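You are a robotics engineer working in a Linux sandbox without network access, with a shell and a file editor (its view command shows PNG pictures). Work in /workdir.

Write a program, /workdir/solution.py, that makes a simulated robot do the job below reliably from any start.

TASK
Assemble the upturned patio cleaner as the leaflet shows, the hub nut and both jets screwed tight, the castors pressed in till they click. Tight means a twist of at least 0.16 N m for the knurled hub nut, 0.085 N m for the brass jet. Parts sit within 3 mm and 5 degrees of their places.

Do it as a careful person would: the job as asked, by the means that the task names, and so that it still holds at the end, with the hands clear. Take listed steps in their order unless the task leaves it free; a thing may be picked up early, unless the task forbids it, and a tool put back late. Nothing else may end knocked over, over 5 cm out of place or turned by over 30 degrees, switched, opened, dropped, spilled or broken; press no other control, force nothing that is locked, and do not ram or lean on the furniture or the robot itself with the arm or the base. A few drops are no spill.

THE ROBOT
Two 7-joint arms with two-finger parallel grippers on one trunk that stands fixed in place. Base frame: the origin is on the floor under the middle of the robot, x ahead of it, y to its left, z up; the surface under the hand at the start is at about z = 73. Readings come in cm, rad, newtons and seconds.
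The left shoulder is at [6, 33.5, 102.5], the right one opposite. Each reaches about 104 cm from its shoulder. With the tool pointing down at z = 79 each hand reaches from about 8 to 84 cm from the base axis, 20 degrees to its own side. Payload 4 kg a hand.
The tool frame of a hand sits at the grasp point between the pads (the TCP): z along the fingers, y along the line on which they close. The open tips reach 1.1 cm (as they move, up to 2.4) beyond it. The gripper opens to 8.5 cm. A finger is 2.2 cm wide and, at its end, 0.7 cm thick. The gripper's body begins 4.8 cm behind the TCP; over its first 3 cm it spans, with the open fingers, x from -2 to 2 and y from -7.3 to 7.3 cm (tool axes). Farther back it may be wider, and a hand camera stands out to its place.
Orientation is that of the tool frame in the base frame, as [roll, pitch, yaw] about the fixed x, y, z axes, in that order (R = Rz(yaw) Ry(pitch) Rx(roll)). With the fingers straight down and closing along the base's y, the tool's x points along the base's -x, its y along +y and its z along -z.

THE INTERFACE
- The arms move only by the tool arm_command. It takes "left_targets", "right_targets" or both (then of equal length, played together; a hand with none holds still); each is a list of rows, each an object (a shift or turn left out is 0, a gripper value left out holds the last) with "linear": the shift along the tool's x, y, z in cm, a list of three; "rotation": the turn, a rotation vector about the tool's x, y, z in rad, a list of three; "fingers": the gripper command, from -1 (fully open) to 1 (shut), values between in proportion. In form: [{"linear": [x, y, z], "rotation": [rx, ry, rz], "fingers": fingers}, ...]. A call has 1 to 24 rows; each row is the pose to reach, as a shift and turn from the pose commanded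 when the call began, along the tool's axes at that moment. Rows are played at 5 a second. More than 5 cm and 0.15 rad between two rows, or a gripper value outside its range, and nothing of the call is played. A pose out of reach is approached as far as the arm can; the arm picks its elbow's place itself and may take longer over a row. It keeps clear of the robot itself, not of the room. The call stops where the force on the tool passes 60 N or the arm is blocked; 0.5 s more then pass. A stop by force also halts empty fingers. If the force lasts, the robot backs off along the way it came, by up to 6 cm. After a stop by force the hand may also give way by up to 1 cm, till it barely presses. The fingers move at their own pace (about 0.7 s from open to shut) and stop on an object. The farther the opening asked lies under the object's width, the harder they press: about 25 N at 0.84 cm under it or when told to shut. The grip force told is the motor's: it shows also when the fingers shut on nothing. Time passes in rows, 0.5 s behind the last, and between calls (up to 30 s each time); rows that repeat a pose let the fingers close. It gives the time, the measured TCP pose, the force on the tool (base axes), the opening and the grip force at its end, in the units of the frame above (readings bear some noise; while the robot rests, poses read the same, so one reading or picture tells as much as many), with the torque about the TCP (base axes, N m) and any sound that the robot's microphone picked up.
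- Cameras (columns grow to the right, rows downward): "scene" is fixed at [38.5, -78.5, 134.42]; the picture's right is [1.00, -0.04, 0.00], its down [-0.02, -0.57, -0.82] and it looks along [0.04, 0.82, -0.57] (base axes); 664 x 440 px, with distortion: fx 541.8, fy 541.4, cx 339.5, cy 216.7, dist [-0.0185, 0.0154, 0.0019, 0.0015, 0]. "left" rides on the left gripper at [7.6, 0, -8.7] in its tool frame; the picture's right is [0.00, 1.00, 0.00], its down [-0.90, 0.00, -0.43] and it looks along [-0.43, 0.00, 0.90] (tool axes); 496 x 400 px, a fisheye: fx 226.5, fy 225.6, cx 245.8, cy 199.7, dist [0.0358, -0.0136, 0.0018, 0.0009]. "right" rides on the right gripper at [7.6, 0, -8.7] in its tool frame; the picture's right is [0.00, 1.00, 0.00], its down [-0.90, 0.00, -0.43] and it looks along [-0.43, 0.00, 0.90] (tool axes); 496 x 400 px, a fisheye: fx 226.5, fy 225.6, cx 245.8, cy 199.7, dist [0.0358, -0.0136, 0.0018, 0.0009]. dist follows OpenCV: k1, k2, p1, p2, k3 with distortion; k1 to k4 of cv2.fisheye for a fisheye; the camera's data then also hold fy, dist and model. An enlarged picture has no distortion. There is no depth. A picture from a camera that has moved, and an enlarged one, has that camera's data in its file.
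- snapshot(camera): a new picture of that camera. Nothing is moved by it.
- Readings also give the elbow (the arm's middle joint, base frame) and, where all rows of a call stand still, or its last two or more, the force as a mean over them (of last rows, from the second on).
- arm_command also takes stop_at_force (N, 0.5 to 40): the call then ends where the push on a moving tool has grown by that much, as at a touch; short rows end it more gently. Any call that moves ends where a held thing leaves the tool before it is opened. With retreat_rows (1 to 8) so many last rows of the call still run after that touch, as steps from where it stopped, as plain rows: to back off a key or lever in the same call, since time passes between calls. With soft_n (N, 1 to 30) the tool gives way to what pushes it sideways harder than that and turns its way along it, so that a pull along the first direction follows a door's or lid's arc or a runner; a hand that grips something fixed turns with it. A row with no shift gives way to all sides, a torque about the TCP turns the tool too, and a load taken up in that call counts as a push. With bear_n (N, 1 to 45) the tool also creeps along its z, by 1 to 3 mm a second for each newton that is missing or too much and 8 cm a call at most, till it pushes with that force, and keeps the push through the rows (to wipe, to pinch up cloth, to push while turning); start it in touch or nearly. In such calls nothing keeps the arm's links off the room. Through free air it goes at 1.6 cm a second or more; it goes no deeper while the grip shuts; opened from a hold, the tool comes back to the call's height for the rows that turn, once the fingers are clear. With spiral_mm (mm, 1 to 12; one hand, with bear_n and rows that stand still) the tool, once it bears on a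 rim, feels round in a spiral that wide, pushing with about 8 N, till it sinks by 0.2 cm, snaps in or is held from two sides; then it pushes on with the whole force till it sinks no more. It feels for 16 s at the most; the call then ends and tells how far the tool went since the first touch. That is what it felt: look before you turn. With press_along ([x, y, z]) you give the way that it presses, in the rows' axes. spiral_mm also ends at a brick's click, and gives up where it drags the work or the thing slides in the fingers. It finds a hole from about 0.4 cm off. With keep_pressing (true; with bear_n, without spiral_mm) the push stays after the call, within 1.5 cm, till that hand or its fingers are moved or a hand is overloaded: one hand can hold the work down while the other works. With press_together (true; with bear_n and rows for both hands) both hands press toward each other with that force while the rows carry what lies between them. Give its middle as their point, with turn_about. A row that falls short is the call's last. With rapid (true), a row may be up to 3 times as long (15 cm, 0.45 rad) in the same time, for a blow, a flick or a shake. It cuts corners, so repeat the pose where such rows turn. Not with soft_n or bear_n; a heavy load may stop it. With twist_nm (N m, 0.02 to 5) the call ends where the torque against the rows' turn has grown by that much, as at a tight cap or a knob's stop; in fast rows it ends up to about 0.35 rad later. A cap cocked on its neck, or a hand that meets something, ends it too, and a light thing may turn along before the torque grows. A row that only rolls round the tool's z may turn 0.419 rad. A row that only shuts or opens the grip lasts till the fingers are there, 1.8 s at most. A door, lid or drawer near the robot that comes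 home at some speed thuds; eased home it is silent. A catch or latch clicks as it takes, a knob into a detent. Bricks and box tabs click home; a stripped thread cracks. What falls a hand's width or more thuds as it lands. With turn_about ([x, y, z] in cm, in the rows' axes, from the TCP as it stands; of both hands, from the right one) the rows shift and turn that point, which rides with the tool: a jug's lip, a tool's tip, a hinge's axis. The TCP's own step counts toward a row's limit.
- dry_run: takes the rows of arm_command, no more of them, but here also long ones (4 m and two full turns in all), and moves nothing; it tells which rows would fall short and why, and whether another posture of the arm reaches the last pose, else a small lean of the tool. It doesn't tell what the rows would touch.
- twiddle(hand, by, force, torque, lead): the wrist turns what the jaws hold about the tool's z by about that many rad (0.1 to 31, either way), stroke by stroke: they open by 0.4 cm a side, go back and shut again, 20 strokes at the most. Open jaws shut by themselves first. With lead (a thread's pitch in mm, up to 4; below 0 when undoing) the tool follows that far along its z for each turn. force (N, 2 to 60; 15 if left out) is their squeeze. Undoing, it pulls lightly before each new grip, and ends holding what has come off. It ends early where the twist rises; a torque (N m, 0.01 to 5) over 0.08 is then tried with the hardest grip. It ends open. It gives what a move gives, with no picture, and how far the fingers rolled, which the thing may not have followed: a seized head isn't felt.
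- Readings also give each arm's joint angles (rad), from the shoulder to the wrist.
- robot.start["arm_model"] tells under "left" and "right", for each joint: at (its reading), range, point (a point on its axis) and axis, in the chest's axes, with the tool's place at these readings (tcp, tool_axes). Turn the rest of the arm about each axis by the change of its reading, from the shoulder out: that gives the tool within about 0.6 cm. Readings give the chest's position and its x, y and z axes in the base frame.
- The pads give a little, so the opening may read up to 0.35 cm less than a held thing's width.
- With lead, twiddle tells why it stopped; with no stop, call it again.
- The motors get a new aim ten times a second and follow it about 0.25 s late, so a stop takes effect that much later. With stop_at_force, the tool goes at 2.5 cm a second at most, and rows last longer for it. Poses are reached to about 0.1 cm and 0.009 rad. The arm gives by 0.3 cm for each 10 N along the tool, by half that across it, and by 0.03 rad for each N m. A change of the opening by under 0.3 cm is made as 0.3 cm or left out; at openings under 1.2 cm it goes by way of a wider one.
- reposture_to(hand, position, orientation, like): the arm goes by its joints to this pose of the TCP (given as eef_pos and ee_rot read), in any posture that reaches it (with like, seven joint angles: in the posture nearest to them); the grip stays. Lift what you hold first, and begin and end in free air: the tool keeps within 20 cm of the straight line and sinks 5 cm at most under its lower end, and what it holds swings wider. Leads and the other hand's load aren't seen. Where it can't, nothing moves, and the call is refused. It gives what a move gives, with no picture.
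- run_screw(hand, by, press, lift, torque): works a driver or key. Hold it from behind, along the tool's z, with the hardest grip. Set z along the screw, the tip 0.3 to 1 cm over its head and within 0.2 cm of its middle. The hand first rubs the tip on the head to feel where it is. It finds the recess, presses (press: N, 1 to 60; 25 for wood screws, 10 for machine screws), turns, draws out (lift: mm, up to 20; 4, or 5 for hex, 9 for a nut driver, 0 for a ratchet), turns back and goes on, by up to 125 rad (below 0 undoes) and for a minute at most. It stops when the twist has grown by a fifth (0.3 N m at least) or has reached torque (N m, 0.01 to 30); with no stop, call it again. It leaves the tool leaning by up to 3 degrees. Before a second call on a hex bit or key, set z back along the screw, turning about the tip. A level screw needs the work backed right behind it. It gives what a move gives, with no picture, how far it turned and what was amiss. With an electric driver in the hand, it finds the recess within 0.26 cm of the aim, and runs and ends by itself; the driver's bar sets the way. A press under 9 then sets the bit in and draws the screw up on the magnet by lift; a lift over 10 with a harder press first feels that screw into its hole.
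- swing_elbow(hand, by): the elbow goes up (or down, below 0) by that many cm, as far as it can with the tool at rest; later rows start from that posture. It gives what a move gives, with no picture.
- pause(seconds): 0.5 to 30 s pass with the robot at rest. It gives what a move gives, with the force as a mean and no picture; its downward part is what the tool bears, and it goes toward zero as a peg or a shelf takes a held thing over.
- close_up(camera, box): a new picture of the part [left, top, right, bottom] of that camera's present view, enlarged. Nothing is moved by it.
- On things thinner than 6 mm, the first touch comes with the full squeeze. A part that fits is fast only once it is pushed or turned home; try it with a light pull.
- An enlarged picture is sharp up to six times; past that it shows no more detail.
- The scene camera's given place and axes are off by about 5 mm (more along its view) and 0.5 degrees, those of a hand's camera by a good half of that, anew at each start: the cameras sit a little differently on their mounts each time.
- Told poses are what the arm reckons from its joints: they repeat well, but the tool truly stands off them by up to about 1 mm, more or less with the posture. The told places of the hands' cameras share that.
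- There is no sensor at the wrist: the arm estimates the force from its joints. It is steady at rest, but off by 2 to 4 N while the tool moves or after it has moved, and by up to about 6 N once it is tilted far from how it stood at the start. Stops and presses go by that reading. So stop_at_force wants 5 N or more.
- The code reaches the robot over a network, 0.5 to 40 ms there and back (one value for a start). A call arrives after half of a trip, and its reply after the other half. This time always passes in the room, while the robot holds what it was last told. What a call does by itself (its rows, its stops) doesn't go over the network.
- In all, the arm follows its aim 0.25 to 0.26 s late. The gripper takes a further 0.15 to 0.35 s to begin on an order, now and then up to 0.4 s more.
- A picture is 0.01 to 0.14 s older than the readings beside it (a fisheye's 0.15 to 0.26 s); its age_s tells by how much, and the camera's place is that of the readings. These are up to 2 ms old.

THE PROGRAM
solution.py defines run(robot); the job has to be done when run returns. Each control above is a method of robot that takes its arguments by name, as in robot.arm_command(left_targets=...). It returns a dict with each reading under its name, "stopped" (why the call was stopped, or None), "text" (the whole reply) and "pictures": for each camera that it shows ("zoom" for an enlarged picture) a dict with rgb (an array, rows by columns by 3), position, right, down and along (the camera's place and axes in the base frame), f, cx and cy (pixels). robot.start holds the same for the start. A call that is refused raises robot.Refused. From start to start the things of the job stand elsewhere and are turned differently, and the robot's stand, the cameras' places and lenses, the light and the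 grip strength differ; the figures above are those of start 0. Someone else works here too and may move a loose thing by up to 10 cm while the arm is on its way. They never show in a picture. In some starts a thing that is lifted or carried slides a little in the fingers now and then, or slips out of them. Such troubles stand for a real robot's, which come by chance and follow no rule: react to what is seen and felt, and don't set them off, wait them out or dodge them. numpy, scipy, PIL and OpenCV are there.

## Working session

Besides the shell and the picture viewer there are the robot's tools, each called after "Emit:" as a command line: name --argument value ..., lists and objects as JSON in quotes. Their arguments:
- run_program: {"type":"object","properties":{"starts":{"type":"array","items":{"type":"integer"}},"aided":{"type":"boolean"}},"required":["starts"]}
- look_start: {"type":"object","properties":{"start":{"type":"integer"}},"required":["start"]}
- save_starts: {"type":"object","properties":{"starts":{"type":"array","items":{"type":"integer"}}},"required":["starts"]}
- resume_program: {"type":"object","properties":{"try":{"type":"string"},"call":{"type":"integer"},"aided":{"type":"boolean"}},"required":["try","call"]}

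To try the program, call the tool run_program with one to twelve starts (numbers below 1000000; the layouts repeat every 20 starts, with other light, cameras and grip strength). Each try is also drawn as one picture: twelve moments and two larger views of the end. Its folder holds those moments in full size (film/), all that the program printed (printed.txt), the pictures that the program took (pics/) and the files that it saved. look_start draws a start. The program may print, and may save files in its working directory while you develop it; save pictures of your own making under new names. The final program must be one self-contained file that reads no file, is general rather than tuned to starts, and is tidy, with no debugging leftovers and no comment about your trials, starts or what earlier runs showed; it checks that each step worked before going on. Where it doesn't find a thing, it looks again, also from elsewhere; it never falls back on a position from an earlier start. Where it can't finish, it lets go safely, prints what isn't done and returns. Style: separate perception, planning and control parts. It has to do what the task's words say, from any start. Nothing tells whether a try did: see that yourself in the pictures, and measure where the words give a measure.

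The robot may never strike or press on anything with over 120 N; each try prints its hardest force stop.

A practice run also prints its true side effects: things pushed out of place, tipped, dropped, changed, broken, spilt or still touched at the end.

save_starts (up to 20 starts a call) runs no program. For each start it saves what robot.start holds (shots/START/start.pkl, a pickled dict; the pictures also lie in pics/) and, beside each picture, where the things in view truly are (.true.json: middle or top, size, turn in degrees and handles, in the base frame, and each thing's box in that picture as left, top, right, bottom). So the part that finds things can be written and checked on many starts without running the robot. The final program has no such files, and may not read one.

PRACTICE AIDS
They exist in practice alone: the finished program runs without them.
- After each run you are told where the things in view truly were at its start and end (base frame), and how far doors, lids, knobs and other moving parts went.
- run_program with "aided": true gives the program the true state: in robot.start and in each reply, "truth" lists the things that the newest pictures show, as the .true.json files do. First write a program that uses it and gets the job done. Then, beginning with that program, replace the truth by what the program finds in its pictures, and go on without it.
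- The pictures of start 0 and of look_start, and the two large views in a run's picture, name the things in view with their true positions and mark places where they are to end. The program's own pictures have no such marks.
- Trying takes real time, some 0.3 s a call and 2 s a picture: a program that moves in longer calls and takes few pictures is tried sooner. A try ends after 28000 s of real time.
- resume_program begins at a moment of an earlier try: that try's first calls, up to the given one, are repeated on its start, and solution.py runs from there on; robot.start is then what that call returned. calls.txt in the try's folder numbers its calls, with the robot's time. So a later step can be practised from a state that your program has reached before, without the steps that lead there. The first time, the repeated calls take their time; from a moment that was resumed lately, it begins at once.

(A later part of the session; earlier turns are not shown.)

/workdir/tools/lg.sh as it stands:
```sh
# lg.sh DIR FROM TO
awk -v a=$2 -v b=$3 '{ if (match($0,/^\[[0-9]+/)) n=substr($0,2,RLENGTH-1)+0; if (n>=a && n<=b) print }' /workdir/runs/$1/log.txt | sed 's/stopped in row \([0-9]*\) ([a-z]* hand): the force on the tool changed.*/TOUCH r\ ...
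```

Emit:
run_program --starts '[174,175,176,177,178,179,180,181,182,184]' --aided true

```text
start 174: the program ran to its end; ended at 1541 s after 827 calls; force stops 0; side effects: none; picture: runs/056_start174/film.png
truly, at the start (base frame, cm): patio cleaner deck middle [48.0, 8.5, 75.9], turned -90.0 degrees; ball bearing middle [58.0, 25.8, 73.6], turned 81.0 degrees; seal collar middle [50.6, 25.6, 73.4], turned -77.0 degrees; spray bar middle [42.6, 32.7, 73.6], turned 173.0 degrees; knurled hub nut middle [29.3, 15.5, 73.7], turned 125.0 degrees; castor middle [63.9, -7.3, 74.0], turned -91.0 degrees; castor middle [32.3, -17.4, 74.0], turned -113.0 degrees; castor middle [30.4, -2.0, 74.0], turned 61.0 degrees; castor middle [64.1, 7.2, 74.0], turned -176.0 degrees; brass jet middle [51.9, -14.1, 73.8], turned -150.0 degrees; brass jet middle [39.8, -14.1, 73.8], turned 61.0 degrees; grease tin middle [53.5, 42.3, 73.8], turned -75.0 degrees; leaflet middle [78.6, 15.3, 86.3], turned -91.0 degrees; brown mailer right inner wall middle [38.7, 43.7, 73.1], turned to -0.0 degrees (shut 90.0, open 0.0); brown mailer right wall top middle [38.7, 46.7, 73.1], turned to -0.0 degrees (shut 90.0, open 0.0); brown mailer right lid wing middle [53.4, 51.8, 73.1], turned to 0.0 degrees (shut 90.0, open 0.0)
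truly, at the end (base frame, cm): patio cleaner deck middle [48.0, 8.3, 75.9], turned -89.0 degrees; ball bearing middle [48.0, 8.4, 74.8], turned 61.0 degrees; seal collar middle [48.0, 8.4, 75.9], turned -97.0 degrees; spray bar middle [48.0, 8.4, 76.9], turned 91.0 degrees; knurled hub nut middle [48.0, 8.3, 78.3], turned 145.0 degrees; castor middle [57.8, 17.8, 76.9], turned -88.0 degrees; castor middle [38.0, 17.5, 76.9], turned -89.0 degrees; castor middle [58.1, -2.0, 76.9], turned -89.0 degrees; castor middle [38.3, -2.3, 76.9], turned -89.0 degrees; brass jet middle [48.1, 0.6, 77.9], turned -14.0 degrees; brass jet middle [47.9, 16.2, 77.9], turned 136.0 degrees; alloy pump head middle [36.0, -47.0, 75.5], turned -90.0 degrees; brown mailer right front ear middle [31.4, 51.0, 73.1], turned to -0.0 degrees (shut 90.0, open 0.0); brown mailer right outer wall middle [38.7, 49.8, 73.1], turned to -0.0 degrees (shut 90.0, open 0.0); brown mailer right wall top middle [38.7, 46.7, 73.1], turned to -0.0 degrees (shut 90.0, open 0.0); brown mailer right inner wall middle [38.7, 43.7, 73.1], turned to -0.0 degrees (shut 90.0, open 0.0)
truly, parts that move: brown mailer right inner wall turns from 90 (shut) to 0 (open) degrees: -0 at the start, -0 to -0 on the way, -0 at the end; brown mailer right wall top turns from 90 (shut) to 0 (open) degrees: -0 at the start, -0 to -0 on the way, -0 at the end; brown mailer right lid wing turns from 90 (shut) to 0 (open) degrees: 0 at the start, 0 to 0 on the way, 0 at the end; brown mailer right outer wall turns from 90 (shut) to 0 (open) degrees: -0 at the start, -0 to -0 on the way, -0 at the end; brown mailer right front ear turns from 90 (shut) to 0 (open) degrees: -0 at the start, -0 to -0 on the way, -0 at the end; brown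 mailer right back ear turns from 90 (shut) to 0 (open) degrees: 0 at the start, 0 to 0 on the way, 0 at the end; brown mailer front wall turns from 90 (shut) to 0 (open) degrees: 0 at the start, 0 to 0 on the way, 0 at the end
[76] Setback: the ball bearing isn't where it was seen
[827] The patio cleaner is assembled.

start 175: the program ran to its end; ended at 1989 s after 1256 calls; force stops 0; side effects: none; picture: runs/056_start175/film.png
truly, at the start (base frame, cm): patio cleaner deck middle [47.6, -2.1, 75.9], turned -93.0 degrees; ball bearing middle [54.0, 14.3, 73.6], turned -115.0 degrees; seal collar middle [42.0, 24.7, 73.4], turned 145.0 degrees; spray bar middle [29.1, 16.2, 73.6], turned -100.0 degrees; knurled hub nut middle [62.8, 10.7, 73.7], turned -110.0 degrees; castor middle [42.1, 17.2, 74.0], turned -131.0 degrees; castor middle [29.7, -3.7, 74.0], turned 96.0 degrees; castor middle [30.6, -24.5, 74.0], turned 1.0 degrees; castor middle [52.5, -26.7, 74.0], turned -98.0 degrees; brass jet middle [64.1, -18.2, 73.8], turned -3.0 degrees; brass jet middle [63.7, -1.2, 73.8], turned -146.0 degrees; cup seal middle [49.8, -33.8, 73.4], turned -90.0 degrees; hollow dowel middle [56.5, -34.0, 73.6], turned -90.0 degrees; cup seal middle [42.9, -34.1, 73.4], turned -90.0 degrees; grease tin middle [53.5, 32.3, 73.8], turned -75.0 degrees; cup seal middle [36.8, -33.6, 73.4], turned -90.0 degrees
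truly, at the end (base frame, cm): patio cleaner deck middle [47.6, -2.1, 75.9], turned -93.0 degrees; ball bearing middle [47.6, -2.1, 74.8], turned -118.0 degrees; seal collar middle [47.6, -2.1, 75.9], turned 125.0 degrees; spray bar middle [47.6, -2.1, 76.9], turned -93.0 degrees; knurled hub nut middle [47.6, -2.1, 78.3], turned -127.0 degrees; castor middle [56.9, -13.1, 76.9], turned -93.0 degrees; castor middle [38.2, 7.7, 76.9], turned -93.0 degrees; castor middle [37.1, -12.1, 76.9], turned -93.0 degrees; castor middle [57.9, 6.6, 76.9], turned -93.0 degrees; brass jet middle [48.0, 5.7, 77.9], turned 177.0 degrees; brass jet middle [47.1, -9.9, 77.9], turned -124.0 degrees; alloy pump head middle [36.0, -57.0, 75.5], turned -90.0 degrees; brown mailer front wall middle [31.3, 51.5, 73.1], turned to 0.0 degrees (shut 90.0, open 0.0); brown mailer middle [38.7, 51.5, 73.1], turned -90.0 degrees; brown mailer right front ear middle [31.4, 41.0, 73.1], turned to -0.0 degrees (shut 90.0, open 0.0); seal retainer middle [36.5, -40.2, 73.5], turned -90.0 degrees
truly, parts that move: brown mailer right inner wall turns from 90 (shut) to 0 (open) degrees: -0 at the start, -0 to -0 on the way, -0 at the end; brown mailer right wall top turns from 90 (shut) to 0 (open) degrees: -0 at the start, -0 to -0 on the way, -0 at the end; brown mailer right outer wall turns from 90 (shut) to 0 (open) degrees: -0 at the start, -0 to -0 on the way, -0 at the end; brown mailer right front ear turns from 90 (shut) to 0 (open) degrees: -0 at the start, -0 to -0 on the way, -0 at the end; brown mailer right lid wing turns from 90 (shut) to 0 (open) degrees: 0 at the start, 0 to 0 on the way, 0 at the end; brown mailer right back ear turns from 90 (shut) to 0 (open) degrees: 0 at the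 start, 0 to 0 on the way, 0 at the end; brown mailer front wall turns from 90 (shut) to 0 (open) degrees: 0 at the start, 0 to 0 on the way, 0 at the end; brown mailer left front ear turns from 90 (shut) to 0 (open) degrees: -0 at the start, -0 to -0 on the way, -0 at the end
[171] Setback: no hub nut is to be seen
[415] Setback: the brass jet left the fingers
[488] Setback: the brass jet isn't where it was seen
[548] Setback: there is no way to take the brass jet
[621] Setback: a finger met something at the brass jet
[1004] Setback: the castor left the fingers
[1256] The patio cleaner is assembled.

start 176: the program ran to its end; ended at 1824 s after 1058 calls; force stops 0; side effects: none; picture: runs/056_start176/film.png
truly, at the start (base frame, cm): patio cleaner deck middle [53.0, 3.5, 75.9], turned -90.0 degrees; ball bearing middle [59.6, 19.0, 73.6], turned 82.0 degrees; seal collar middle [34.1, -2.4, 73.4], turned -94.0 degrees; spray bar middle [35.7, 21.7, 73.6], turned 101.0 degrees; knurled hub nut middle [60.4, 24.1, 73.7], turned -22.0 degrees; castor middle [64.8, -12.4, 74.0], turned -26.0 degrees; castor middle [55.9, -21.5, 74.0], turned -31.0 degrees; castor middle [45.9, -20.1, 74.0], turned -26.0 degrees; castor middle [68.0, 13.9, 74.0], turned -122.0 degrees; brass jet middle [38.1, -19.2, 73.8], turned -134.0 degrees; brass jet middle [67.3, -3.4, 73.8], turned 116.0 degrees; cup seal middle [47.9, -29.1, 73.4], turned -90.0 degrees; cup seal middle [54.8, -28.8, 73.4], turned -90.0 degrees; cup seal middle [41.8, -28.6, 73.4], turned -90.0 degrees; hollow dowel middle [61.5, -29.0, 73.6], turned -90.0 degrees; seal retainer middle [48.1, -35.7, 73.5], turned -90.0 degrees
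truly, at the end (base frame, cm): patio cleaner deck middle [52.9, 3.5, 75.9], turned -89.0 degrees; ball bearing middle [52.9, 3.5, 74.8], turned 68.0 degrees; seal collar middle [52.9, 3.5, 75.9], turned -64.0 degrees; spray bar middle [52.8, 3.5, 76.9], turned 91.0 degrees; knurled hub nut middle [52.9, 3.5, 78.3], turned -33.0 degrees; castor middle [42.8, 12.7, 76.9], turned -89.0 degrees; castor middle [43.1, -7.1, 76.9], turned -88.0 degrees; castor middle [62.9, -6.9, 76.9], turned -88.0 degrees; castor middle [62.7, 12.9, 76.9], turned -88.0 degrees; brass jet middle [52.9, -4.3, 77.9], turned 1.0 degrees; brass jet middle [52.8, 11.3, 77.9], turned 153.0 degrees; alloy pump head middle [41.0, -52.0, 75.5], turned -90.0 degrees; brown mailer right front ear middle [36.4, 46.0, 73.1], turned to -0.0 degrees (shut 90.0, open 0.0); brown mailer front wall middle [36.3, 56.5, 73.1], turned to 0.0 degrees (shut 90.0, open 0.0); brown mailer right outer wall middle [43.7, 44.8, 73.1], turned to -0.0 degrees (shut 90.0, open 0.0); brown mailer middle [43.7, 56.5, 73.1], turned -90.0 degrees
truly, parts that move: brown mailer right inner wall turns from 90 (shut) to 0 (open) degrees: -0 at the start, -0 to -0 on the way, -0 at the end; brown mailer right wall top turns from 90 (shut) to 0 (open) degrees: -0 at the start, -0 to -0 on the way, -0 at the end; brown mailer right front ear turns from 90 (shut) to 0 (open) degrees: -0 at the start, -0 to -0 on the way, -0 at the end; brown mailer right outer wall turns from 90 (shut) to 0 (open) degrees: -0 at the start, -0 to -0 on the way, -0 at the end; brown mailer right back ear turns from 90 (shut) to 0 (open) degrees: 0 at the start, 0 to 0 on the way, 0 at the end; brown mailer front wall turns from 90 (shut) to 0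 (open) degrees: 0 at the start, 0 to 0 on the way, 0 at the end; brown mailer right lid wing turns from 90 (shut) to 0 (open) degrees: 0 at the start, 0 to 0 on the way, 0 at the end
[245] Setback: no brass jet is to be seen
[543] Setback: the castor isn't where it was seen
[678] Setback: the castor left the fingers
[1058] The patio cleaner is assembled.

start 177: the program ran to its end; ended at 1482 s after 791 calls; force stops 0; side effects: none; picture: runs/056_start177/film.png
truly, at the start (base frame, cm): patio cleaner deck middle [45.7, -2.7, 75.9], turned 17.0 degrees; ball bearing middle [46.5, 21.3, 73.6], turned -34.0 degrees; seal collar middle [54.4, 17.2, 73.4], turned 75.0 degrees; spray bar middle [32.5, 25.8, 73.6], turned -1.0 degrees; knurled hub nut middle [35.8, 17.9, 73.7], turned 77.0 degrees; castor middle [59.4, -27.4, 74.0], turned -94.0 degrees; castor middle [27.0, -4.1, 74.0], turned -20.0 degrees; castor middle [24.9, 11.6, 74.0], turned -87.0 degrees; castor middle [40.6, -26.6, 74.0], turned 22.0 degrees; brass jet middle [30.4, -26.3, 73.8], turned 116.0 degrees; brass jet middle [26.2, -15.8, 73.8], turned -28.0 degrees; hollow dowel middle [51.5, -34.0, 73.6], turned -90.0 degrees; hollow dowel middle [51.5, -40.5, 73.6], turned -90.0 degrees; cup seal middle [44.8, -33.8, 73.4], turned -90.0 degrees; seal retainer middle [44.7, -40.4, 73.5], turned -90.0 degrees; cup seal middle [37.9, -34.1, 73.4], turned -90.0 degrees
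truly, at the end (base frame, cm): patio cleaner deck middle [45.6, -2.8, 75.9], turned 18.0 degrees; ball bearing middle [45.6, -2.7, 74.8], turned -48.0 degrees; seal collar middle [45.6, -2.8, 75.9], turned 83.0 degrees; spray bar middle [45.6, -2.8, 76.9], turned 18.0 degrees; knurled hub nut middle [45.6, -2.8, 78.3], turned 55.0 degrees; castor middle [51.3, 9.6, 76.9], turned -162.0 degrees; castor middle [38.7, -15.5, 76.9], turned -161.0 degrees; castor middle [32.5, 3.3, 76.9], turned -161.0 degrees; castor middle [57.5, -9.2, 76.9], turned -162.0 degrees; brass jet middle [53.0, -0.3, 77.9], turned 92.0 degrees; brass jet middle [38.2, -5.2, 77.9], turned -72.0 degrees; alloy pump head middle [31.0, -57.0, 75.5], turned -90.0 degrees; brown mailer middle [33.7, 51.5, 73.1], turned -90.0 degrees; brown mailer front wall middle [26.3, 51.5, 73.1], turned to 0.0 degrees (shut 90.0, open 0.0); seal retainer middle [31.5, -40.2, 73.5], turned -90.0 degrees; brown mailer back wall middle [41.1, 51.5, 73.1], turned to -0.0 degrees (shut 90.0, open 0.0)
truly, parts that move: brown mailer right inner wall turns from 90 (shut) to 0 (open) degrees: -0 at the start, -0 to -0 on the way, -0 at the end; brown mailer right wall top turns from 90 (shut) to 0 (open) degrees: -0 at the start, -0 to -0 on the way, -0 at the end; brown mailer right front ear turns from 90 (shut) to 0 (open) degrees: -0 at the start, -0 to -0 on the way, -0 at the end; brown mailer right outer wall turns from 90 (shut) to 0 (open) degrees: -0 at the start, -0 to -0 on the way, -0 at the end; brown mailer right lid wing turns from 90 (shut) to 0 (open) degrees: 0 at the start, 0 to 0 on the way, 0 at the end; brown mailer right back ear turns from 90 (shut) to 0 (open) degrees: 0 at the start, 0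 to 0 on the way, 0 at the end; brown mailer front wall turns from 90 (shut) to 0 (open) degrees: 0 at the start, 0 to 0 on the way, 0 at the end; brown mailer back wall turns from 90 (shut) to 0 (open) degrees: -0 at the start, -0 to -0 on the way, -0 at the end
[326] Setback: no brass jet is to be seen
[791] The patio cleaner is assembled.

start 178: the program ran to its end; ended at 1353 s after 698 calls; force stops 0; side effects: none; picture: runs/056_start178/film.png
truly, at the start (base frame, cm): patio cleaner deck middle [56.6, 6.0, 75.9], turned -94.0 degrees; ball bearing middle [36.7, 10.8, 73.6], turned -19.0 degrees; seal collar middle [61.4, 22.5, 73.4], turned 98.0 degrees; spray bar middle [38.4, 24.1, 73.6], turned -107.0 degrees; knurled hub nut middle [55.2, 23.6, 73.7], turned 37.0 degrees; castor middle [61.2, -22.6, 74.0], turned -67.0 degrees; castor middle [65.2, -12.2, 74.0], turned 82.0 degrees; castor middle [34.9, 1.1, 74.0], turned -170.0 degrees; castor middle [36.6, -8.3, 74.0], turned 141.0 degrees; brass jet middle [53.1, -23.0, 73.8], turned 35.0 degrees; brass jet middle [43.9, -20.5, 73.8], turned -56.0 degrees; cup seal middle [47.9, -29.1, 73.4], turned -90.0 degrees; cup seal middle [54.8, -28.8, 73.4], turned -90.0 degrees; cup seal middle [41.8, -28.6, 73.4], turned -90.0 degrees; hollow dowel middle [61.5, -29.0, 73.6], turned -90.0 degrees; seal retainer middle [48.1, -35.7, 73.5], turned -90.0 degrees
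truly, at the end (base frame, cm): patio cleaner deck middle [56.6, 5.7, 75.9], turned -93.0 degrees; ball bearing middle [56.6, 5.7, 74.8], turned -42.0 degrees; seal collar middle [56.6, 5.7, 75.9], turned 79.0 degrees; spray bar middle [56.6, 5.8, 76.9], turned -93.0 degrees; knurled hub nut middle [56.6, 5.7, 78.3], turned 38.0 degrees; castor middle [65.9, -5.3, 76.9], turned -90.0 degrees; castor middle [67.0, 14.4, 76.9], turned -93.0 degrees; castor middle [47.2, 15.6, 76.9], turned -93.0 degrees; castor middle [46.1, -4.2, 76.9], turned -93.0 degrees; brass jet middle [57.0, 13.5, 77.9], turned 176.0 degrees; brass jet middle [56.1, -2.0, 77.9], turned -13.0 degrees; alloy pump head middle [41.0, -52.0, 75.5], turned -90.0 degrees; brown mailer right front ear middle [36.4, 46.0, 73.1], turned to -0.0 degrees (shut 90.0, open 0.0); brown mailer front wall middle [36.3, 56.5, 73.1], turned to 0.0 degrees (shut 90.0, open 0.0); brown mailer right outer wall middle [43.7, 44.8, 73.1], turned to -0.0 degrees (shut 90.0, open 0.0); brown mailer middle [43.7, 56.5, 73.1], turned -90.0 degrees
truly, parts that move: brown mailer right inner wall turns from 90 (shut) to 0 (open) degrees: -0 at the start, -0 to -0 on the way, -0 at the end; brown mailer right wall top turns from 90 (shut) to 0 (open) degrees: -0 at the start, -0 to -0 on the way, -0 at the end; brown mailer right outer wall turns from 90 (shut) to 0 (open) degrees: -0 at the start, -0 to -0 on the way, -0 at the end; brown mailer right front ear turns from 90 (shut) to 0 (open) degrees: -0 at the start, -0 to -0 on the way, -0 at the end; brown mailer right back ear turns from 90 (shut) to 0 (open) degrees: 0 at the start, 0 to 0 on the way, 0 at the end; brown mailer front wall turns from 90 (shut) to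 0 (open) degrees: 0 at the start, 0 to 0 on the way, 0 at the end; brown mailer right lid wing turns from 90 (shut) to 0 (open) degrees: 0 at the start, 0 to 0 on the way, 0 at the end
[698] The patio cleaner is assembled.

start 179: the program ran to its end; ended at 1512 s after 834 calls; force stops 0; side effects: none; picture: runs/056_start179/film.png
truly, at the start (base frame, cm): patio cleaner deck middle [43.0, -1.5, 75.9], turned -90.0 degrees; ball bearing middle [53.8, 14.1, 73.6], turned -119.0 degrees; seal collar middle [23.9, -0.1, 73.4], turned 172.0 degrees; spray bar middle [29.7, 19.6, 73.6], turned 54.0 degrees; knurled hub nut middle [47.8, 21.5, 73.7], turned 106.0 degrees; castor middle [33.1, -25.0, 74.0], turned 153.0 degrees; castor middle [25.1, -10.5, 74.0], turned -114.0 degrees; castor middle [43.8, -27.4, 74.0], turned 153.0 degrees; castor middle [58.7, -13.1, 74.0], turned -113.0 degrees; brass jet middle [23.7, -21.9, 73.8], turned 130.0 degrees; brass jet middle [26.7, 8.6, 73.8], turned 158.0 degrees; hollow dowel middle [51.5, -34.0, 73.6], turned -90.0 degrees; cup seal middle [44.8, -33.8, 73.4], turned -90.0 degrees; grease tin middle [48.5, 32.3, 73.8], turned -75.0 degrees; leaflet middle [74.9, -8.2, 86.3], turned -92.0 degrees; hollow dowel middle [51.5, -40.5, 73.6], turned -90.0 degrees
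truly, at the end (base frame, cm): patio cleaner deck middle [42.7, -1.5, 75.9], turned -90.0 degrees; ball bearing middle [42.7, -1.5, 74.8], turned -115.0 degrees; seal collar middle [42.7, -1.5, 75.9], turned 149.0 degrees; spray bar middle [42.7, -1.5, 76.9], turned 89.0 degrees; knurled hub nut middle [42.7, -1.5, 78.3], turned 108.0 degrees; castor middle [52.7, 7.7, 76.9], turned -91.0 degrees; castor middle [52.5, -12.1, 76.9], turned -91.0 degrees; castor middle [32.7, -11.9, 76.9], turned -91.0 degrees; castor middle [32.9, 7.9, 76.9], turned -91.0 degrees; brass jet middle [42.8, 6.3, 77.9], turned 163.0 degrees; brass jet middle [42.7, -9.3, 77.9], turned -1.0 degrees; alloy pump head middle [31.0, -57.0, 75.5], turned -90.0 degrees; brown mailer middle [33.7, 51.5, 73.1], turned -90.0 degrees; brown mailer front wall middle [26.3, 51.5, 73.1], turned to 0.0 degrees (shut 90.0, open 0.0); seal retainer middle [31.5, -40.2, 73.5], turned -90.0 degrees; brown mailer back wall middle [41.2, 51.5, 73.1], turned to -0.0 degrees (shut 90.0, open 0.0)
truly, parts that move: brown mailer right inner wall turns from 90 (shut) to 0 (open) degrees: -0 at the start, -0 to -0 on the way, -0 at the end; brown mailer right wall top turns from 90 (shut) to 0 (open) degrees: -0 at the start, -0 to -0 on the way, -0 at the end; brown mailer right back ear turns from 90 (shut) to 0 (open) degrees: 0 at the start, 0 to 0 on the way, 0 at the end; brown mailer right front ear turns from 90 (shut) to 0 (open) degrees: -0 at the start, -0 to -0 on the way, -0 at the end; brown mailer right outer wall turns from 90 (shut) to 0 (open) degrees: -0 at the start, -0 to -0 on the way, -0 at the end; brown mailer right lid wing turns from 90 (shut) to 0 (open) degrees: 0 at the start, 0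 to 0 on the way, 0 at the end; brown mailer front wall turns from 90 (shut) to 0 (open) degrees: 0 at the start, 0 to 0 on the way, 0 at the end; brown mailer back wall turns from 90 (shut) to 0 (open) degrees: -0 at the start, -0 to -0 on the way, -0 at the end
[301] Setback: no brass jet is to be seen
[618] Setback: the right hand fell short
[834] The patio cleaner is assembled.

start 180: the program ran to its end; ended at 1434 s after 773 calls; force stops 0; side effects: none; picture: runs/056_start180/film.png
truly, at the start (base frame, cm): patio cleaner deck middle [41.2, 3.2, 75.9], turned 98.0 degrees; ball bearing middle [60.4, 9.0, 73.6], turned 40.0 degrees; seal collar middle [34.2, 20.8, 73.4], turned 63.0 degrees; spray bar middle [47.0, 21.3, 73.6], turned -2.0 degrees; knurled hub nut middle [38.1, 27.3, 73.7], turned -142.0 degrees; castor middle [30.8, -19.6, 74.0], turned -116.0 degrees; castor middle [62.2, -30.4, 74.0], turned 167.0 degrees; castor middle [59.3, -17.4, 74.1], turned 159.0 degrees; castor middle [42.2, -26.0, 74.0], turned 144.0 degrees; brass jet middle [60.4, -10.6, 73.8], turned 171.0 degrees; brass jet middle [60.0, -2.6, 73.8], turned 112.0 degrees; cup seal middle [49.8, -33.8, 73.4], turned -90.0 degrees; cup seal middle [42.9, -34.1, 73.4], turned -90.0 degrees; hollow dowel middle [56.5, -34.0, 73.6], turned -90.0 degrees; cup seal middle [36.8, -33.6, 73.4], turned -90.0 degrees; seal retainer middle [49.7, -40.4, 73.5], turned -90.0 degrees
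truly, at the end (base frame, cm): patio cleaner deck middle [41.7, 3.1, 75.9], turned 96.0 degrees; ball bearing middle [41.7, 3.1, 74.8], turned 56.0 degrees; seal collar middle [41.7, 3.1, 75.9], turned 52.0 degrees; spray bar middle [41.7, 3.1, 76.9], turned -84.0 degrees; knurled hub nut middle [41.7, 3.1, 78.3], turned -167.0 degrees; castor middle [30.9, 11.3, 76.9], turned -84.0 degrees; castor middle [50.6, 13.4, 76.9], turned -82.0 degrees; castor middle [32.9, -8.4, 76.9], turned -86.0 degrees; castor middle [52.7, -6.3, 76.9], turned -84.0 degrees; brass jet middle [42.5, -4.7, 77.9], turned -40.0 degrees; brass jet middle [41.0, 10.9, 77.9], turned -166.0 degrees; alloy pump head middle [36.0, -57.0, 75.5], turned -90.0 degrees; brown mailer front wall middle [31.3, 51.5, 73.1], turned to 0.0 degrees (shut 90.0, open 0.0); brown mailer middle [38.7, 51.5, 73.1], turned -90.0 degrees; brown mailer right front ear middle [31.4, 41.0, 73.1], turned to -0.0 degrees (shut 90.0, open 0.0); seal retainer middle [36.5, -40.2, 73.5], turned -90.0 degrees
truly, parts that move: brown mailer right inner wall turns from 90 (shut) to 0 (open) degrees: -0 at the start, -0 to -0 on the way, -0 at the end; brown mailer right wall top turns from 90 (shut) to 0 (open) degrees: -0 at the start, -0 to -0 on the way, -0 at the end; brown mailer right outer wall turns from 90 (shut) to 0 (open) degrees: -0 at the start, -0 to -0 on the way, -0 at the end; brown mailer right front ear turns from 90 (shut) to 0 (open) degrees: -0 at the start, -0 to -0 on the way, -0 at the end; brown mailer right lid wing turns from 90 (shut) to 0 (open) degrees: 0 at the start, 0 to 0 on the way, 0 at the end; brown mailer right back ear turns from 90 (shut) to 0 (open) degrees: 0 at the start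, 0 to 0 on the way, 0 at the end; brown mailer front wall turns from 90 (shut) to 0 (open) degrees: 0 at the start, 0 to 0 on the way, 0 at the end; brown mailer left front ear turns from 90 (shut) to 0 (open) degrees: -0 at the start, -0 to -0 on the way, -0 at the end
[143] Setback: the spray bar left the fingers
[773] The patio cleaner is assembled.

start 181: the program ran to its end; ended at 1369 s after 707 calls; force stops 0; side effects: none; picture: runs/056_start181/film.png
truly, at the start (base frame, cm): patio cleaner deck middle [48.0, 8.5, 75.9], turned -90.0 degrees; ball bearing middle [51.6, 25.3, 73.6], turned -64.0 degrees; seal collar middle [45.7, 41.0, 73.4], turned -101.0 degrees; spray bar middle [49.2, 31.8, 73.6], turned 2.0 degrees; knurled hub nut middle [37.6, 26.0, 73.7], turned -135.0 degrees; castor middle [36.1, -10.2, 74.3], turned -11.0 degrees; castor middle [33.3, -17.3, 74.0], turned -159.0 degrees; castor middle [30.8, -1.6, 74.0], turned -105.0 degrees; castor middle [59.1, -9.2, 74.2], turned 154.0 degrees; brass jet middle [32.1, 10.5, 73.8], turned 63.0 degrees; brass jet middle [50.2, -19.1, 73.8], turned -130.0 degrees; hollow dowel middle [56.5, -24.0, 73.6], turned -90.0 degrees; cup seal middle [49.8, -23.8, 73.4], turned -90.0 degrees; cup seal middle [42.9, -24.1, 73.4], turned -90.0 degrees; grease tin middle [53.5, 42.3, 73.8], turned -75.0 degrees; leaflet middle [78.1, 1.6, 86.3], turned -90.0 degrees
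truly, at the end (base frame, cm): patio cleaner deck middle [48.0, 8.5, 75.9], turned -90.0 degrees; ball bearing middle [48.0, 8.5, 74.8], turned -81.0 degrees; seal collar middle [48.1, 8.4, 75.9], turned -134.0 degrees; spray bar middle [48.1, 8.5, 76.9], turned -90.0 degrees; knurled hub nut middle [48.0, 8.5, 78.3], turned -145.0 degrees; castor middle [38.2, -2.1, 76.9], turned -90.0 degrees; castor middle [58.0, -2.0, 76.9], turned -90.0 degrees; castor middle [57.9, 17.8, 76.9], turned -90.0 degrees; castor middle [38.1, 17.7, 76.9], turned -90.0 degrees; brass jet middle [48.0, 0.7, 77.9], turned -30.0 degrees; brass jet middle [48.1, 16.3, 77.9], turned 0.0 degrees; alloy pump head middle [36.0, -47.0, 75.5], turned -90.0 degrees; brown mailer right front ear middle [31.4, 51.0, 73.1], turned to -0.0 degrees (shut 90.0, open 0.0); brown mailer right outer wall middle [38.7, 49.8, 73.1], turned to -0.0 degrees (shut 90.0, open 0.0); brown mailer right wall top middle [38.7, 46.7, 73.1], turned to -0.0 degrees (shut 90.0, open 0.0); brown mailer right inner wall middle [38.7, 43.7, 73.1], turned to -0.0 degrees (shut 90.0, open 0.0)
truly, parts that move: brown mailer right inner wall turns from 90 (shut) to 0 (open) degrees: -0 at the start, -0 to -0 on the way, -0 at the end; brown mailer right wall top turns from 90 (shut) to 0 (open) degrees: -0 at the start, -0 to -0 on the way, -0 at the end; brown mailer right outer wall turns from 90 (shut) to 0 (open) degrees: -0 at the start, -0 to -0 on the way, -0 at the end; brown mailer right front ear turns from 90 (shut) to 0 (open) degrees: -0 at the start, -0 to -0 on the way, -0 at the end; brown mailer right back ear turns from 90 (shut) to 0 (open) degrees: 0 at the start, 0 to 0 on the way, 0 at the end;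 brown mailer right lid wing turns from 90 (shut) to 0 (open) degrees: 0 at the start, 0 to 0 on the way, 0 at the end
[707] The patio cleaner is assembled.

start 182: the program ran to its end; ended at 1609 s after 874 calls; force stops 0; side effects: none; picture: runs/056_start182/film.png
truly, at the start (base frame, cm): patio cleaner deck middle [49.4, 0.4, 75.9], turned -86.0 degrees; ball bearing middle [46.6, 16.3, 73.6], turned -97.0 degrees; seal collar middle [36.6, 25.7, 73.4], turned -150.0 degrees; spray bar middle [55.4, 21.9, 73.6], turned 1.0 degrees; knurled hub nut middle [30.8, 12.8, 73.7], turned -49.0 degrees; castor middle [30.5, 4.8, 74.0], turned 128.0 degrees; castor middle [30.9, -2.5, 74.0], turned -45.0 degrees; castor middle [29.5, -10.9, 74.0], turned 126.0 degrees; castor middle [41.6, -26.0, 74.0], turned -146.0 degrees; brass jet middle [33.3, -27.2, 73.8], turned 42.0 degrees; brass jet middle [63.2, -16.3, 73.8], turned -128.0 degrees; grease tin middle [53.5, 32.3, 73.8], turned -75.0 degrees; cup seal middle [49.8, -33.8, 73.4], turned -90.0 degrees; brown mailer right inner wall middle [38.7, 33.7, 73.1], turned to -0.0 degrees (shut 90.0, open 0.0); cup seal middle [42.9, -34.1, 73.4], turned -90.0 degrees; hollow dowel middle [56.5, -34.0, 73.6], turned -90.0 degrees
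truly, at the end (base frame, cm): patio cleaner deck middle [49.3, 0.2, 75.9], turned -85.0 degrees; ball bearing middle [49.3, 0.3, 74.8], turned -107.0 degrees; seal collar middle [49.3, 0.3, 75.9], turned -175.0 degrees; spray bar middle [49.3, 0.3, 76.9], turned -85.0 degrees; knurled hub nut middle [49.3, 0.2, 78.3], turned 2.0 degrees; castor middle [38.7, 8.7, 76.9], turned -84.0 degrees; castor middle [40.4, -11.1, 76.9], turned -85.0 degrees; castor middle [60.1, -9.4, 76.9], turned -85.0 degrees; castor middle [58.4, 10.4, 76.9], turned -86.0 degrees; brass jet middle [50.0, -7.5, 77.9], turned -26.0 degrees; brass jet middle [48.7, 8.0, 77.9], turned -159.0 degrees; alloy pump head middle [36.0, -57.0, 75.5], turned -90.0 degrees; brown mailer front wall middle [31.3, 51.5, 73.1], turned to 0.0 degrees (shut 90.0, open 0.0); brown mailer middle [38.7, 51.5, 73.1], turned -90.0 degrees; brown mailer right front ear middle [31.4, 41.0, 73.1], turned to -0.0 degrees (shut 90.0, open 0.0); seal retainer middle [36.5, -40.2, 73.5], turned -90.0 degrees
truly, parts that move: brown mailer right inner wall turns from 90 (shut) to 0 (open) degrees: -0 at the start, -0 to -0 on the way, -0 at the end; brown mailer right wall top turns from 90 (shut) to 0 (open) degrees: -0 at the start, -0 to -0 on the way, -0 at the end; brown mailer right outer wall turns from 90 (shut) to 0 (open) degrees: -0 at the start, -0 to -0 on the way, -0 at the end; brown mailer right front ear turns from 90 (shut) to 0 (open) degrees: -0 at the start, -0 to -0 on the way, -0 at the end; brown mailer right lid wing turns from 90 (shut) to 0 (open) degrees: 0 at the start, 0 to 0 on the way, 0 at the end; brown mailer right back ear turns from 90 (shut) to 0 (open) degrees: 0 at the start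, 0 to 0 on the way, 0 at the end; brown mailer front wall turns from 90 (shut) to 0 (open) degrees: 0 at the start, 0 to 0 on the way, 0 at the end; brown mailer left front ear turns from 90 (shut) to 0 (open) degrees: -0 at the start, -0 to -0 on the way, -0 at the end
[237] Setback: the brass jet lies otherwise than planned for
[252] Setback: the fingers missed the brass jet
[322] Setback: the brass jet isn't where it was seen
[874] The patio cleaner is assembled.

start 184: the program ran to its end; ended at 1448 s after 729 calls; force stops 0; side effects: none; picture: runs/056_start184/film.png
truly, at the start (base frame, cm): patio cleaner deck middle [43.7, 8.4, 75.9], turned -90.0 degrees; ball bearing middle [35.4, 34.2, 73.6], turned -16.0 degrees; seal collar middle [40.4, 28.5, 73.4], turned 24.0 degrees; spray bar middle [27.9, 28.7, 73.6], turned -97.0 degrees; knurled hub nut middle [54.9, 34.0, 73.7], turned 27.0 degrees; castor middle [28.7, -8.4, 74.0], turned 135.0 degrees; castor middle [23.5, 5.6, 74.0], turned 126.0 degrees; castor middle [25.1, 14.2, 74.0], turned -141.0 degrees; castor middle [51.4, -6.5, 76.2], turned -67.0 degrees; brass jet middle [24.7, -1.8, 73.8], turned -9.0 degrees; brass jet middle [58.6, 5.1, 73.8], turned 33.0 degrees; hollow dowel middle [51.5, -24.0, 73.6], turned -90.0 degrees; leaflet middle [73.7, 1.5, 86.3], turned -87.0 degrees; cup seal middle [44.8, -23.8, 73.4], turned -90.0 degrees; hollow dowel middle [51.5, -30.5, 73.6], turned -90.0 degrees; cup seal middle [37.9, -24.1, 73.4], turned -90.0 degrees
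truly, at the end (base frame, cm): patio cleaner deck middle [43.7, 8.3, 75.9], turned -90.0 degrees; ball bearing middle [43.7, 8.3, 74.8], turned -27.0 degrees; seal collar middle [43.7, 8.3, 75.9], turned 12.0 degrees; spray bar middle [43.6, 8.3, 76.9], turned -89.0 degrees; knurled hub nut middle [43.7, 8.3, 78.3], turned -1.0 degrees; castor middle [33.7, 17.5, 76.9], turned -89.0 degrees; castor middle [53.6, -2.1, 76.9], turned -89.0 degrees; castor middle [53.5, 17.7, 76.9], turned -89.0 degrees; castor middle [33.8, -2.3, 76.9], turned -89.0 degrees; brass jet middle [43.7, 0.5, 77.9], turned -29.0 degrees; brass jet middle [43.5, 16.1, 77.9], turned -149.0 degrees; alloy pump head middle [31.0, -47.0, 75.5], turned -90.0 degrees; brown mailer right outer wall middle [33.7, 49.9, 73.1], turned to -0.0 degrees (shut 90.0, open 0.0); brown mailer right wall top middle [33.7, 46.7, 73.1], turned to -0.0 degrees (shut 90.0, open 0.0); brown mailer right front ear middle [26.4, 51.0, 73.1], turned to -0.0 degrees (shut 90.0, open 0.0); brown mailer right inner wall middle [33.7, 43.7, 73.1], turned to -0.0 degrees (shut 90.0, open 0.0)
truly, parts that move: brown mailer right inner wall turns from 90 (shut) to 0 (open) degrees: -0 at the start, -0 to -0 on the way, -0 at the end; brown mailer right wall top turns from 90 (shut) to 0 (open) degrees: -0 at the start, -0 to -0 on the way, -0 at the end; brown mailer right outer wall turns from 90 (shut) to 0 (open) degrees: -0 at the start, -0 to -0 on the way, -0 at the end; brown mailer right front ear turns from 90 (shut) to 0 (open) degrees: -0 at the start, -0 to -0 on the way, -0 at the end; brown mailer right lid wing turns from 90 (shut) to 0 (open) degrees: 0 at the start, 0 to 0 on the way, 0 at the end; brown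 mailer right back ear turns from 90 (shut) to 0 (open) degrees: 0 at the start, 0 to 0 on the way, 0 at the end
[544] Setback: the castor lies otherwise than planned for
[729] The patio cleaner is assembled.
```

```bash
cd /workdir; sh tools/lg.sh 056_start179 600 640 170 | head -24; sed -n '608,622p' runs/056_start179/calls.txt | awk '{printf "%s:%s:%s ", $1,$2, substr($4,1,3)}'; echo; echo ---; sh tools/lg.sh 056_start182 228 330 170 | grep -v "^ \|seat s"
```

```text
[601] seat s0.81 [-0.02 0.03 -0.01 0. 0. -0. ] deckz 72.98 | deck s0.52 [-0.03 -0.03 0.02 0. ] play 0.2
[601] stance castor [ 0.05 0.06 -0.05] lean 0.010 yaw 29 s0.65
[605] seat s0.72 [-0.01 0.04 -0.01 0. 0. -0. ] deckz 72.99 | deck s0.54 [ 0.03 -0.04 0.02 -0. ] play 0.2
[605] stance castor [0.04 0.06 0.02] lean 0.002 yaw 29 s0.66
[615] | deck s0.50 [ 0.01 -0.01 -0. 0. ] play -0.2
[616] seat s0.82 [-0.02 0.05 -0.01 0. 0. -0.01] deckz 72.98 | deck s0.50 [ 0.01 -0.01 -0. 0. ] play -0.2
[616] stance castor [ 0.04 0.04 -0.07] lean 0.010 yaw 29 s0.66
[618] *** Setback: the right hand fell short
[624] seat s0.38 [ 0.02 -0.02 0.03 0. 0. -0. ] deckz 72.94 | deck s0.59 [-0.04 0.04 -0.08 -0. ] play -0.7
[624] stance castor [-0.11 -0.04 -0.05] lean 0.004 yaw 29 s0.68
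[634] seat s0.22 [-0.01 -0.06 0.03 0. 0. -0. ] deckz 72.95 | deck s0.58 [ 0.07 0.01 0.02 -0. ] play -0.7
[634] stance castor [-0.16 0. -0.14] lean 0.013 yaw 0 s0.67
[639] seat s0.29 [-0.01 -0.07 0.03 0. 0. -0. ] deckz 72.94 | deck s0.63 [-0.03 0.01 -0.01 -0. ] play -0.7
[639] stance castor [-0.18 0.03 -0.11] lean 0.005 yaw -0 s0.73
608:1160.8:arm 609:1162.3:arm 610:1163.0:arm 611:1163.8:arm 612:1165.1:arm 613:1166.3:arm 614:1167.3:pau 615:1167.3:clo 616:1168.0:clo 617:1169.4:arm 618:1170.1:arm 619:1172.8:rep 620:1175.5:rep 621:1178.1:rep 622:1179.1:pau 
---
[230] stance hub nut [0. 0. 0.02] lean 0.003 yaw -49 s0.83
[230] *** Fitted: hub nut
[230] CHOOSE brass jet [ 33.5 -27.34 73.8 ] left cost 2.09 w1.85 grasp 1.32 spare 1.4 pick tilt 35d camyaw 132 place tilt 55u camyaw -116 [50. -7.36 76.77] seat
[237] part brass jet s0.74 lean 90 [ 33.3 -27.14 73.8 ] [-0.21 0.2 0. 0. -0. 3.13]
[237] *** Setback: the brass jet lies otherwise than planned for
[237] CHOOSE brass jet [ 33.3 -27.14 73.8 ] right cost 2.20 w1.85 grasp 1.33 spare 1.4 pick tilt 35d camyaw -48 place tilt 55u camyaw 79 [48.93 8.2 76.78] seat
[245] part brass jet s0.87 lean 90 [ 33.34 -27.21 73.8 ] [ 0.04 -0.07 0. -0. -0. 0. ]
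[249] part brass jet s0.90 lean 90 [ 33.39 -27.26 73.8 ] [ 0.05 -0.05 -0. -0. -0. 0. ]
[252] TRUE brass jet [ 30.7 -22.3 73.8] -58.0 tilt 90
[252] {} [34.36, -28.36, 75.77] F [1.9, 0.1, -0.8] gap 0.0 stopped in row 2 (right hand): the held thing left the tool; the commanded pose is now the measured one
[252] *** Setback: the fingers missed the brass jet
[314] survey True votes 0.48 
[314] CHOOSE brass jet [ 30.64 -22.3 73.8 ] left cost 2.51 w1.85 grasp 0.00 spare 1.4 pick tilt 0d camyaw -147 place tilt 0d camyaw 60 [41.51 16.16 73.8 ] STOPOVER
[318] part brass jet s0.85 lean 90 [ 30.66 -22.31 73.8 ] [ 0.03 -0.01 -0. -0. -0. -0. ]
[319] TRUE brass jet [ 28.4 -31.4 73.8] -59.0 tilt 90
[322] part brass jet s0.85 lean 90 [ 30.66 -22.31 73.8 ] [0. 0. 0. 0. 0. 0.]
[322] *** Setback: the brass jet isn't where it was seen
```

```bash
cd /workdir; sh tools/build.sh final; cat tools/build.sh; sed -n 1,60p solution.py; grep -n "open(\|pickle\|truth\|imwrite\|print(" solution.py; awk 'length>120' solution.py | wc -l; python3 -m pyflakes solution.py 2>&1 | head
```

```text
2656 solution.py
cd /workdir; cat src/*.py > solution.py; [ "$1" = final ] || cat dev/hooks.py >> solution.py; [ -n "$2" ] && cat $2 >> solution.py; python3 -c "import ast;ast.parse(open('solution.py').read())"; wc -l solution.py
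"""Assembles the upturned patio cleaner in the leaflet's order: bearing, collar, spray bar, hub nut, jets, castors.

Perception fits edge models of the things to enlarged pictures from the hands' cameras. Planning picks an arm, a
grasp and a way over a height map of the table. Control drives the arms and reports setbacks. The job ties them
together, checks each step by sight, twist or sound, and looks the table over again when something has changed.
Lengths are in cm, angles in rad, and poses are 4 x 4 matrices in the base frame.
"""

import contextlib
import copy
import dataclasses
import functools
import itertools
import math

import cv2
import numpy as np
from scipy.spatial.transform import Rotation

# ======================================================================================
# Geometry
# ======================================================================================

UP = np.array([0.0, 0.0, 1.0])


def unit(vector):
    return vector / np.maximum(np.linalg.norm(vector, axis=-1, keepdims=True), 1e-9)


def rotation(vector):
    return cv2.Rodrigues(np.asarray(vector, float))[0]


def rotation_vector(matrix):
    return Rotation.from_matrix(matrix[:3, :3]).as_rotvec()


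def frame(position=(0, 0, 0), axes=None):
    pose = np.eye(4)
    pose[:3, 3] = position
    if axes is not None:
        pose[:3, :3] = axes[:3, :3]
    return pose


def shift(x=0.0, y=0.0, z=0.0):
    return frame((x, y, z))


def turn(x=0.0, y=0.0, z=0.0):
    return frame(axes=rotation((x, y, z)))


def inverse(pose):
    return frame(-pose[:3, :3].T @ pose[:3, 3], pose[:3, :3].T)


def apply(pose, points):
    return np.asarray(points, float) @ pose[:3, :3].T + pose[:3, 3]
2590:        print(f"Fitted: {seat.kind.name}")
2627:                    print(f"Setback: {setback}")
2646:                print(f"Setback: {setback}")
2648:        print(f"Not done: {', '.join(missing)}" if missing else "The patio cleaner is assembled.")
0
python3.13: No module named pyflakes
```

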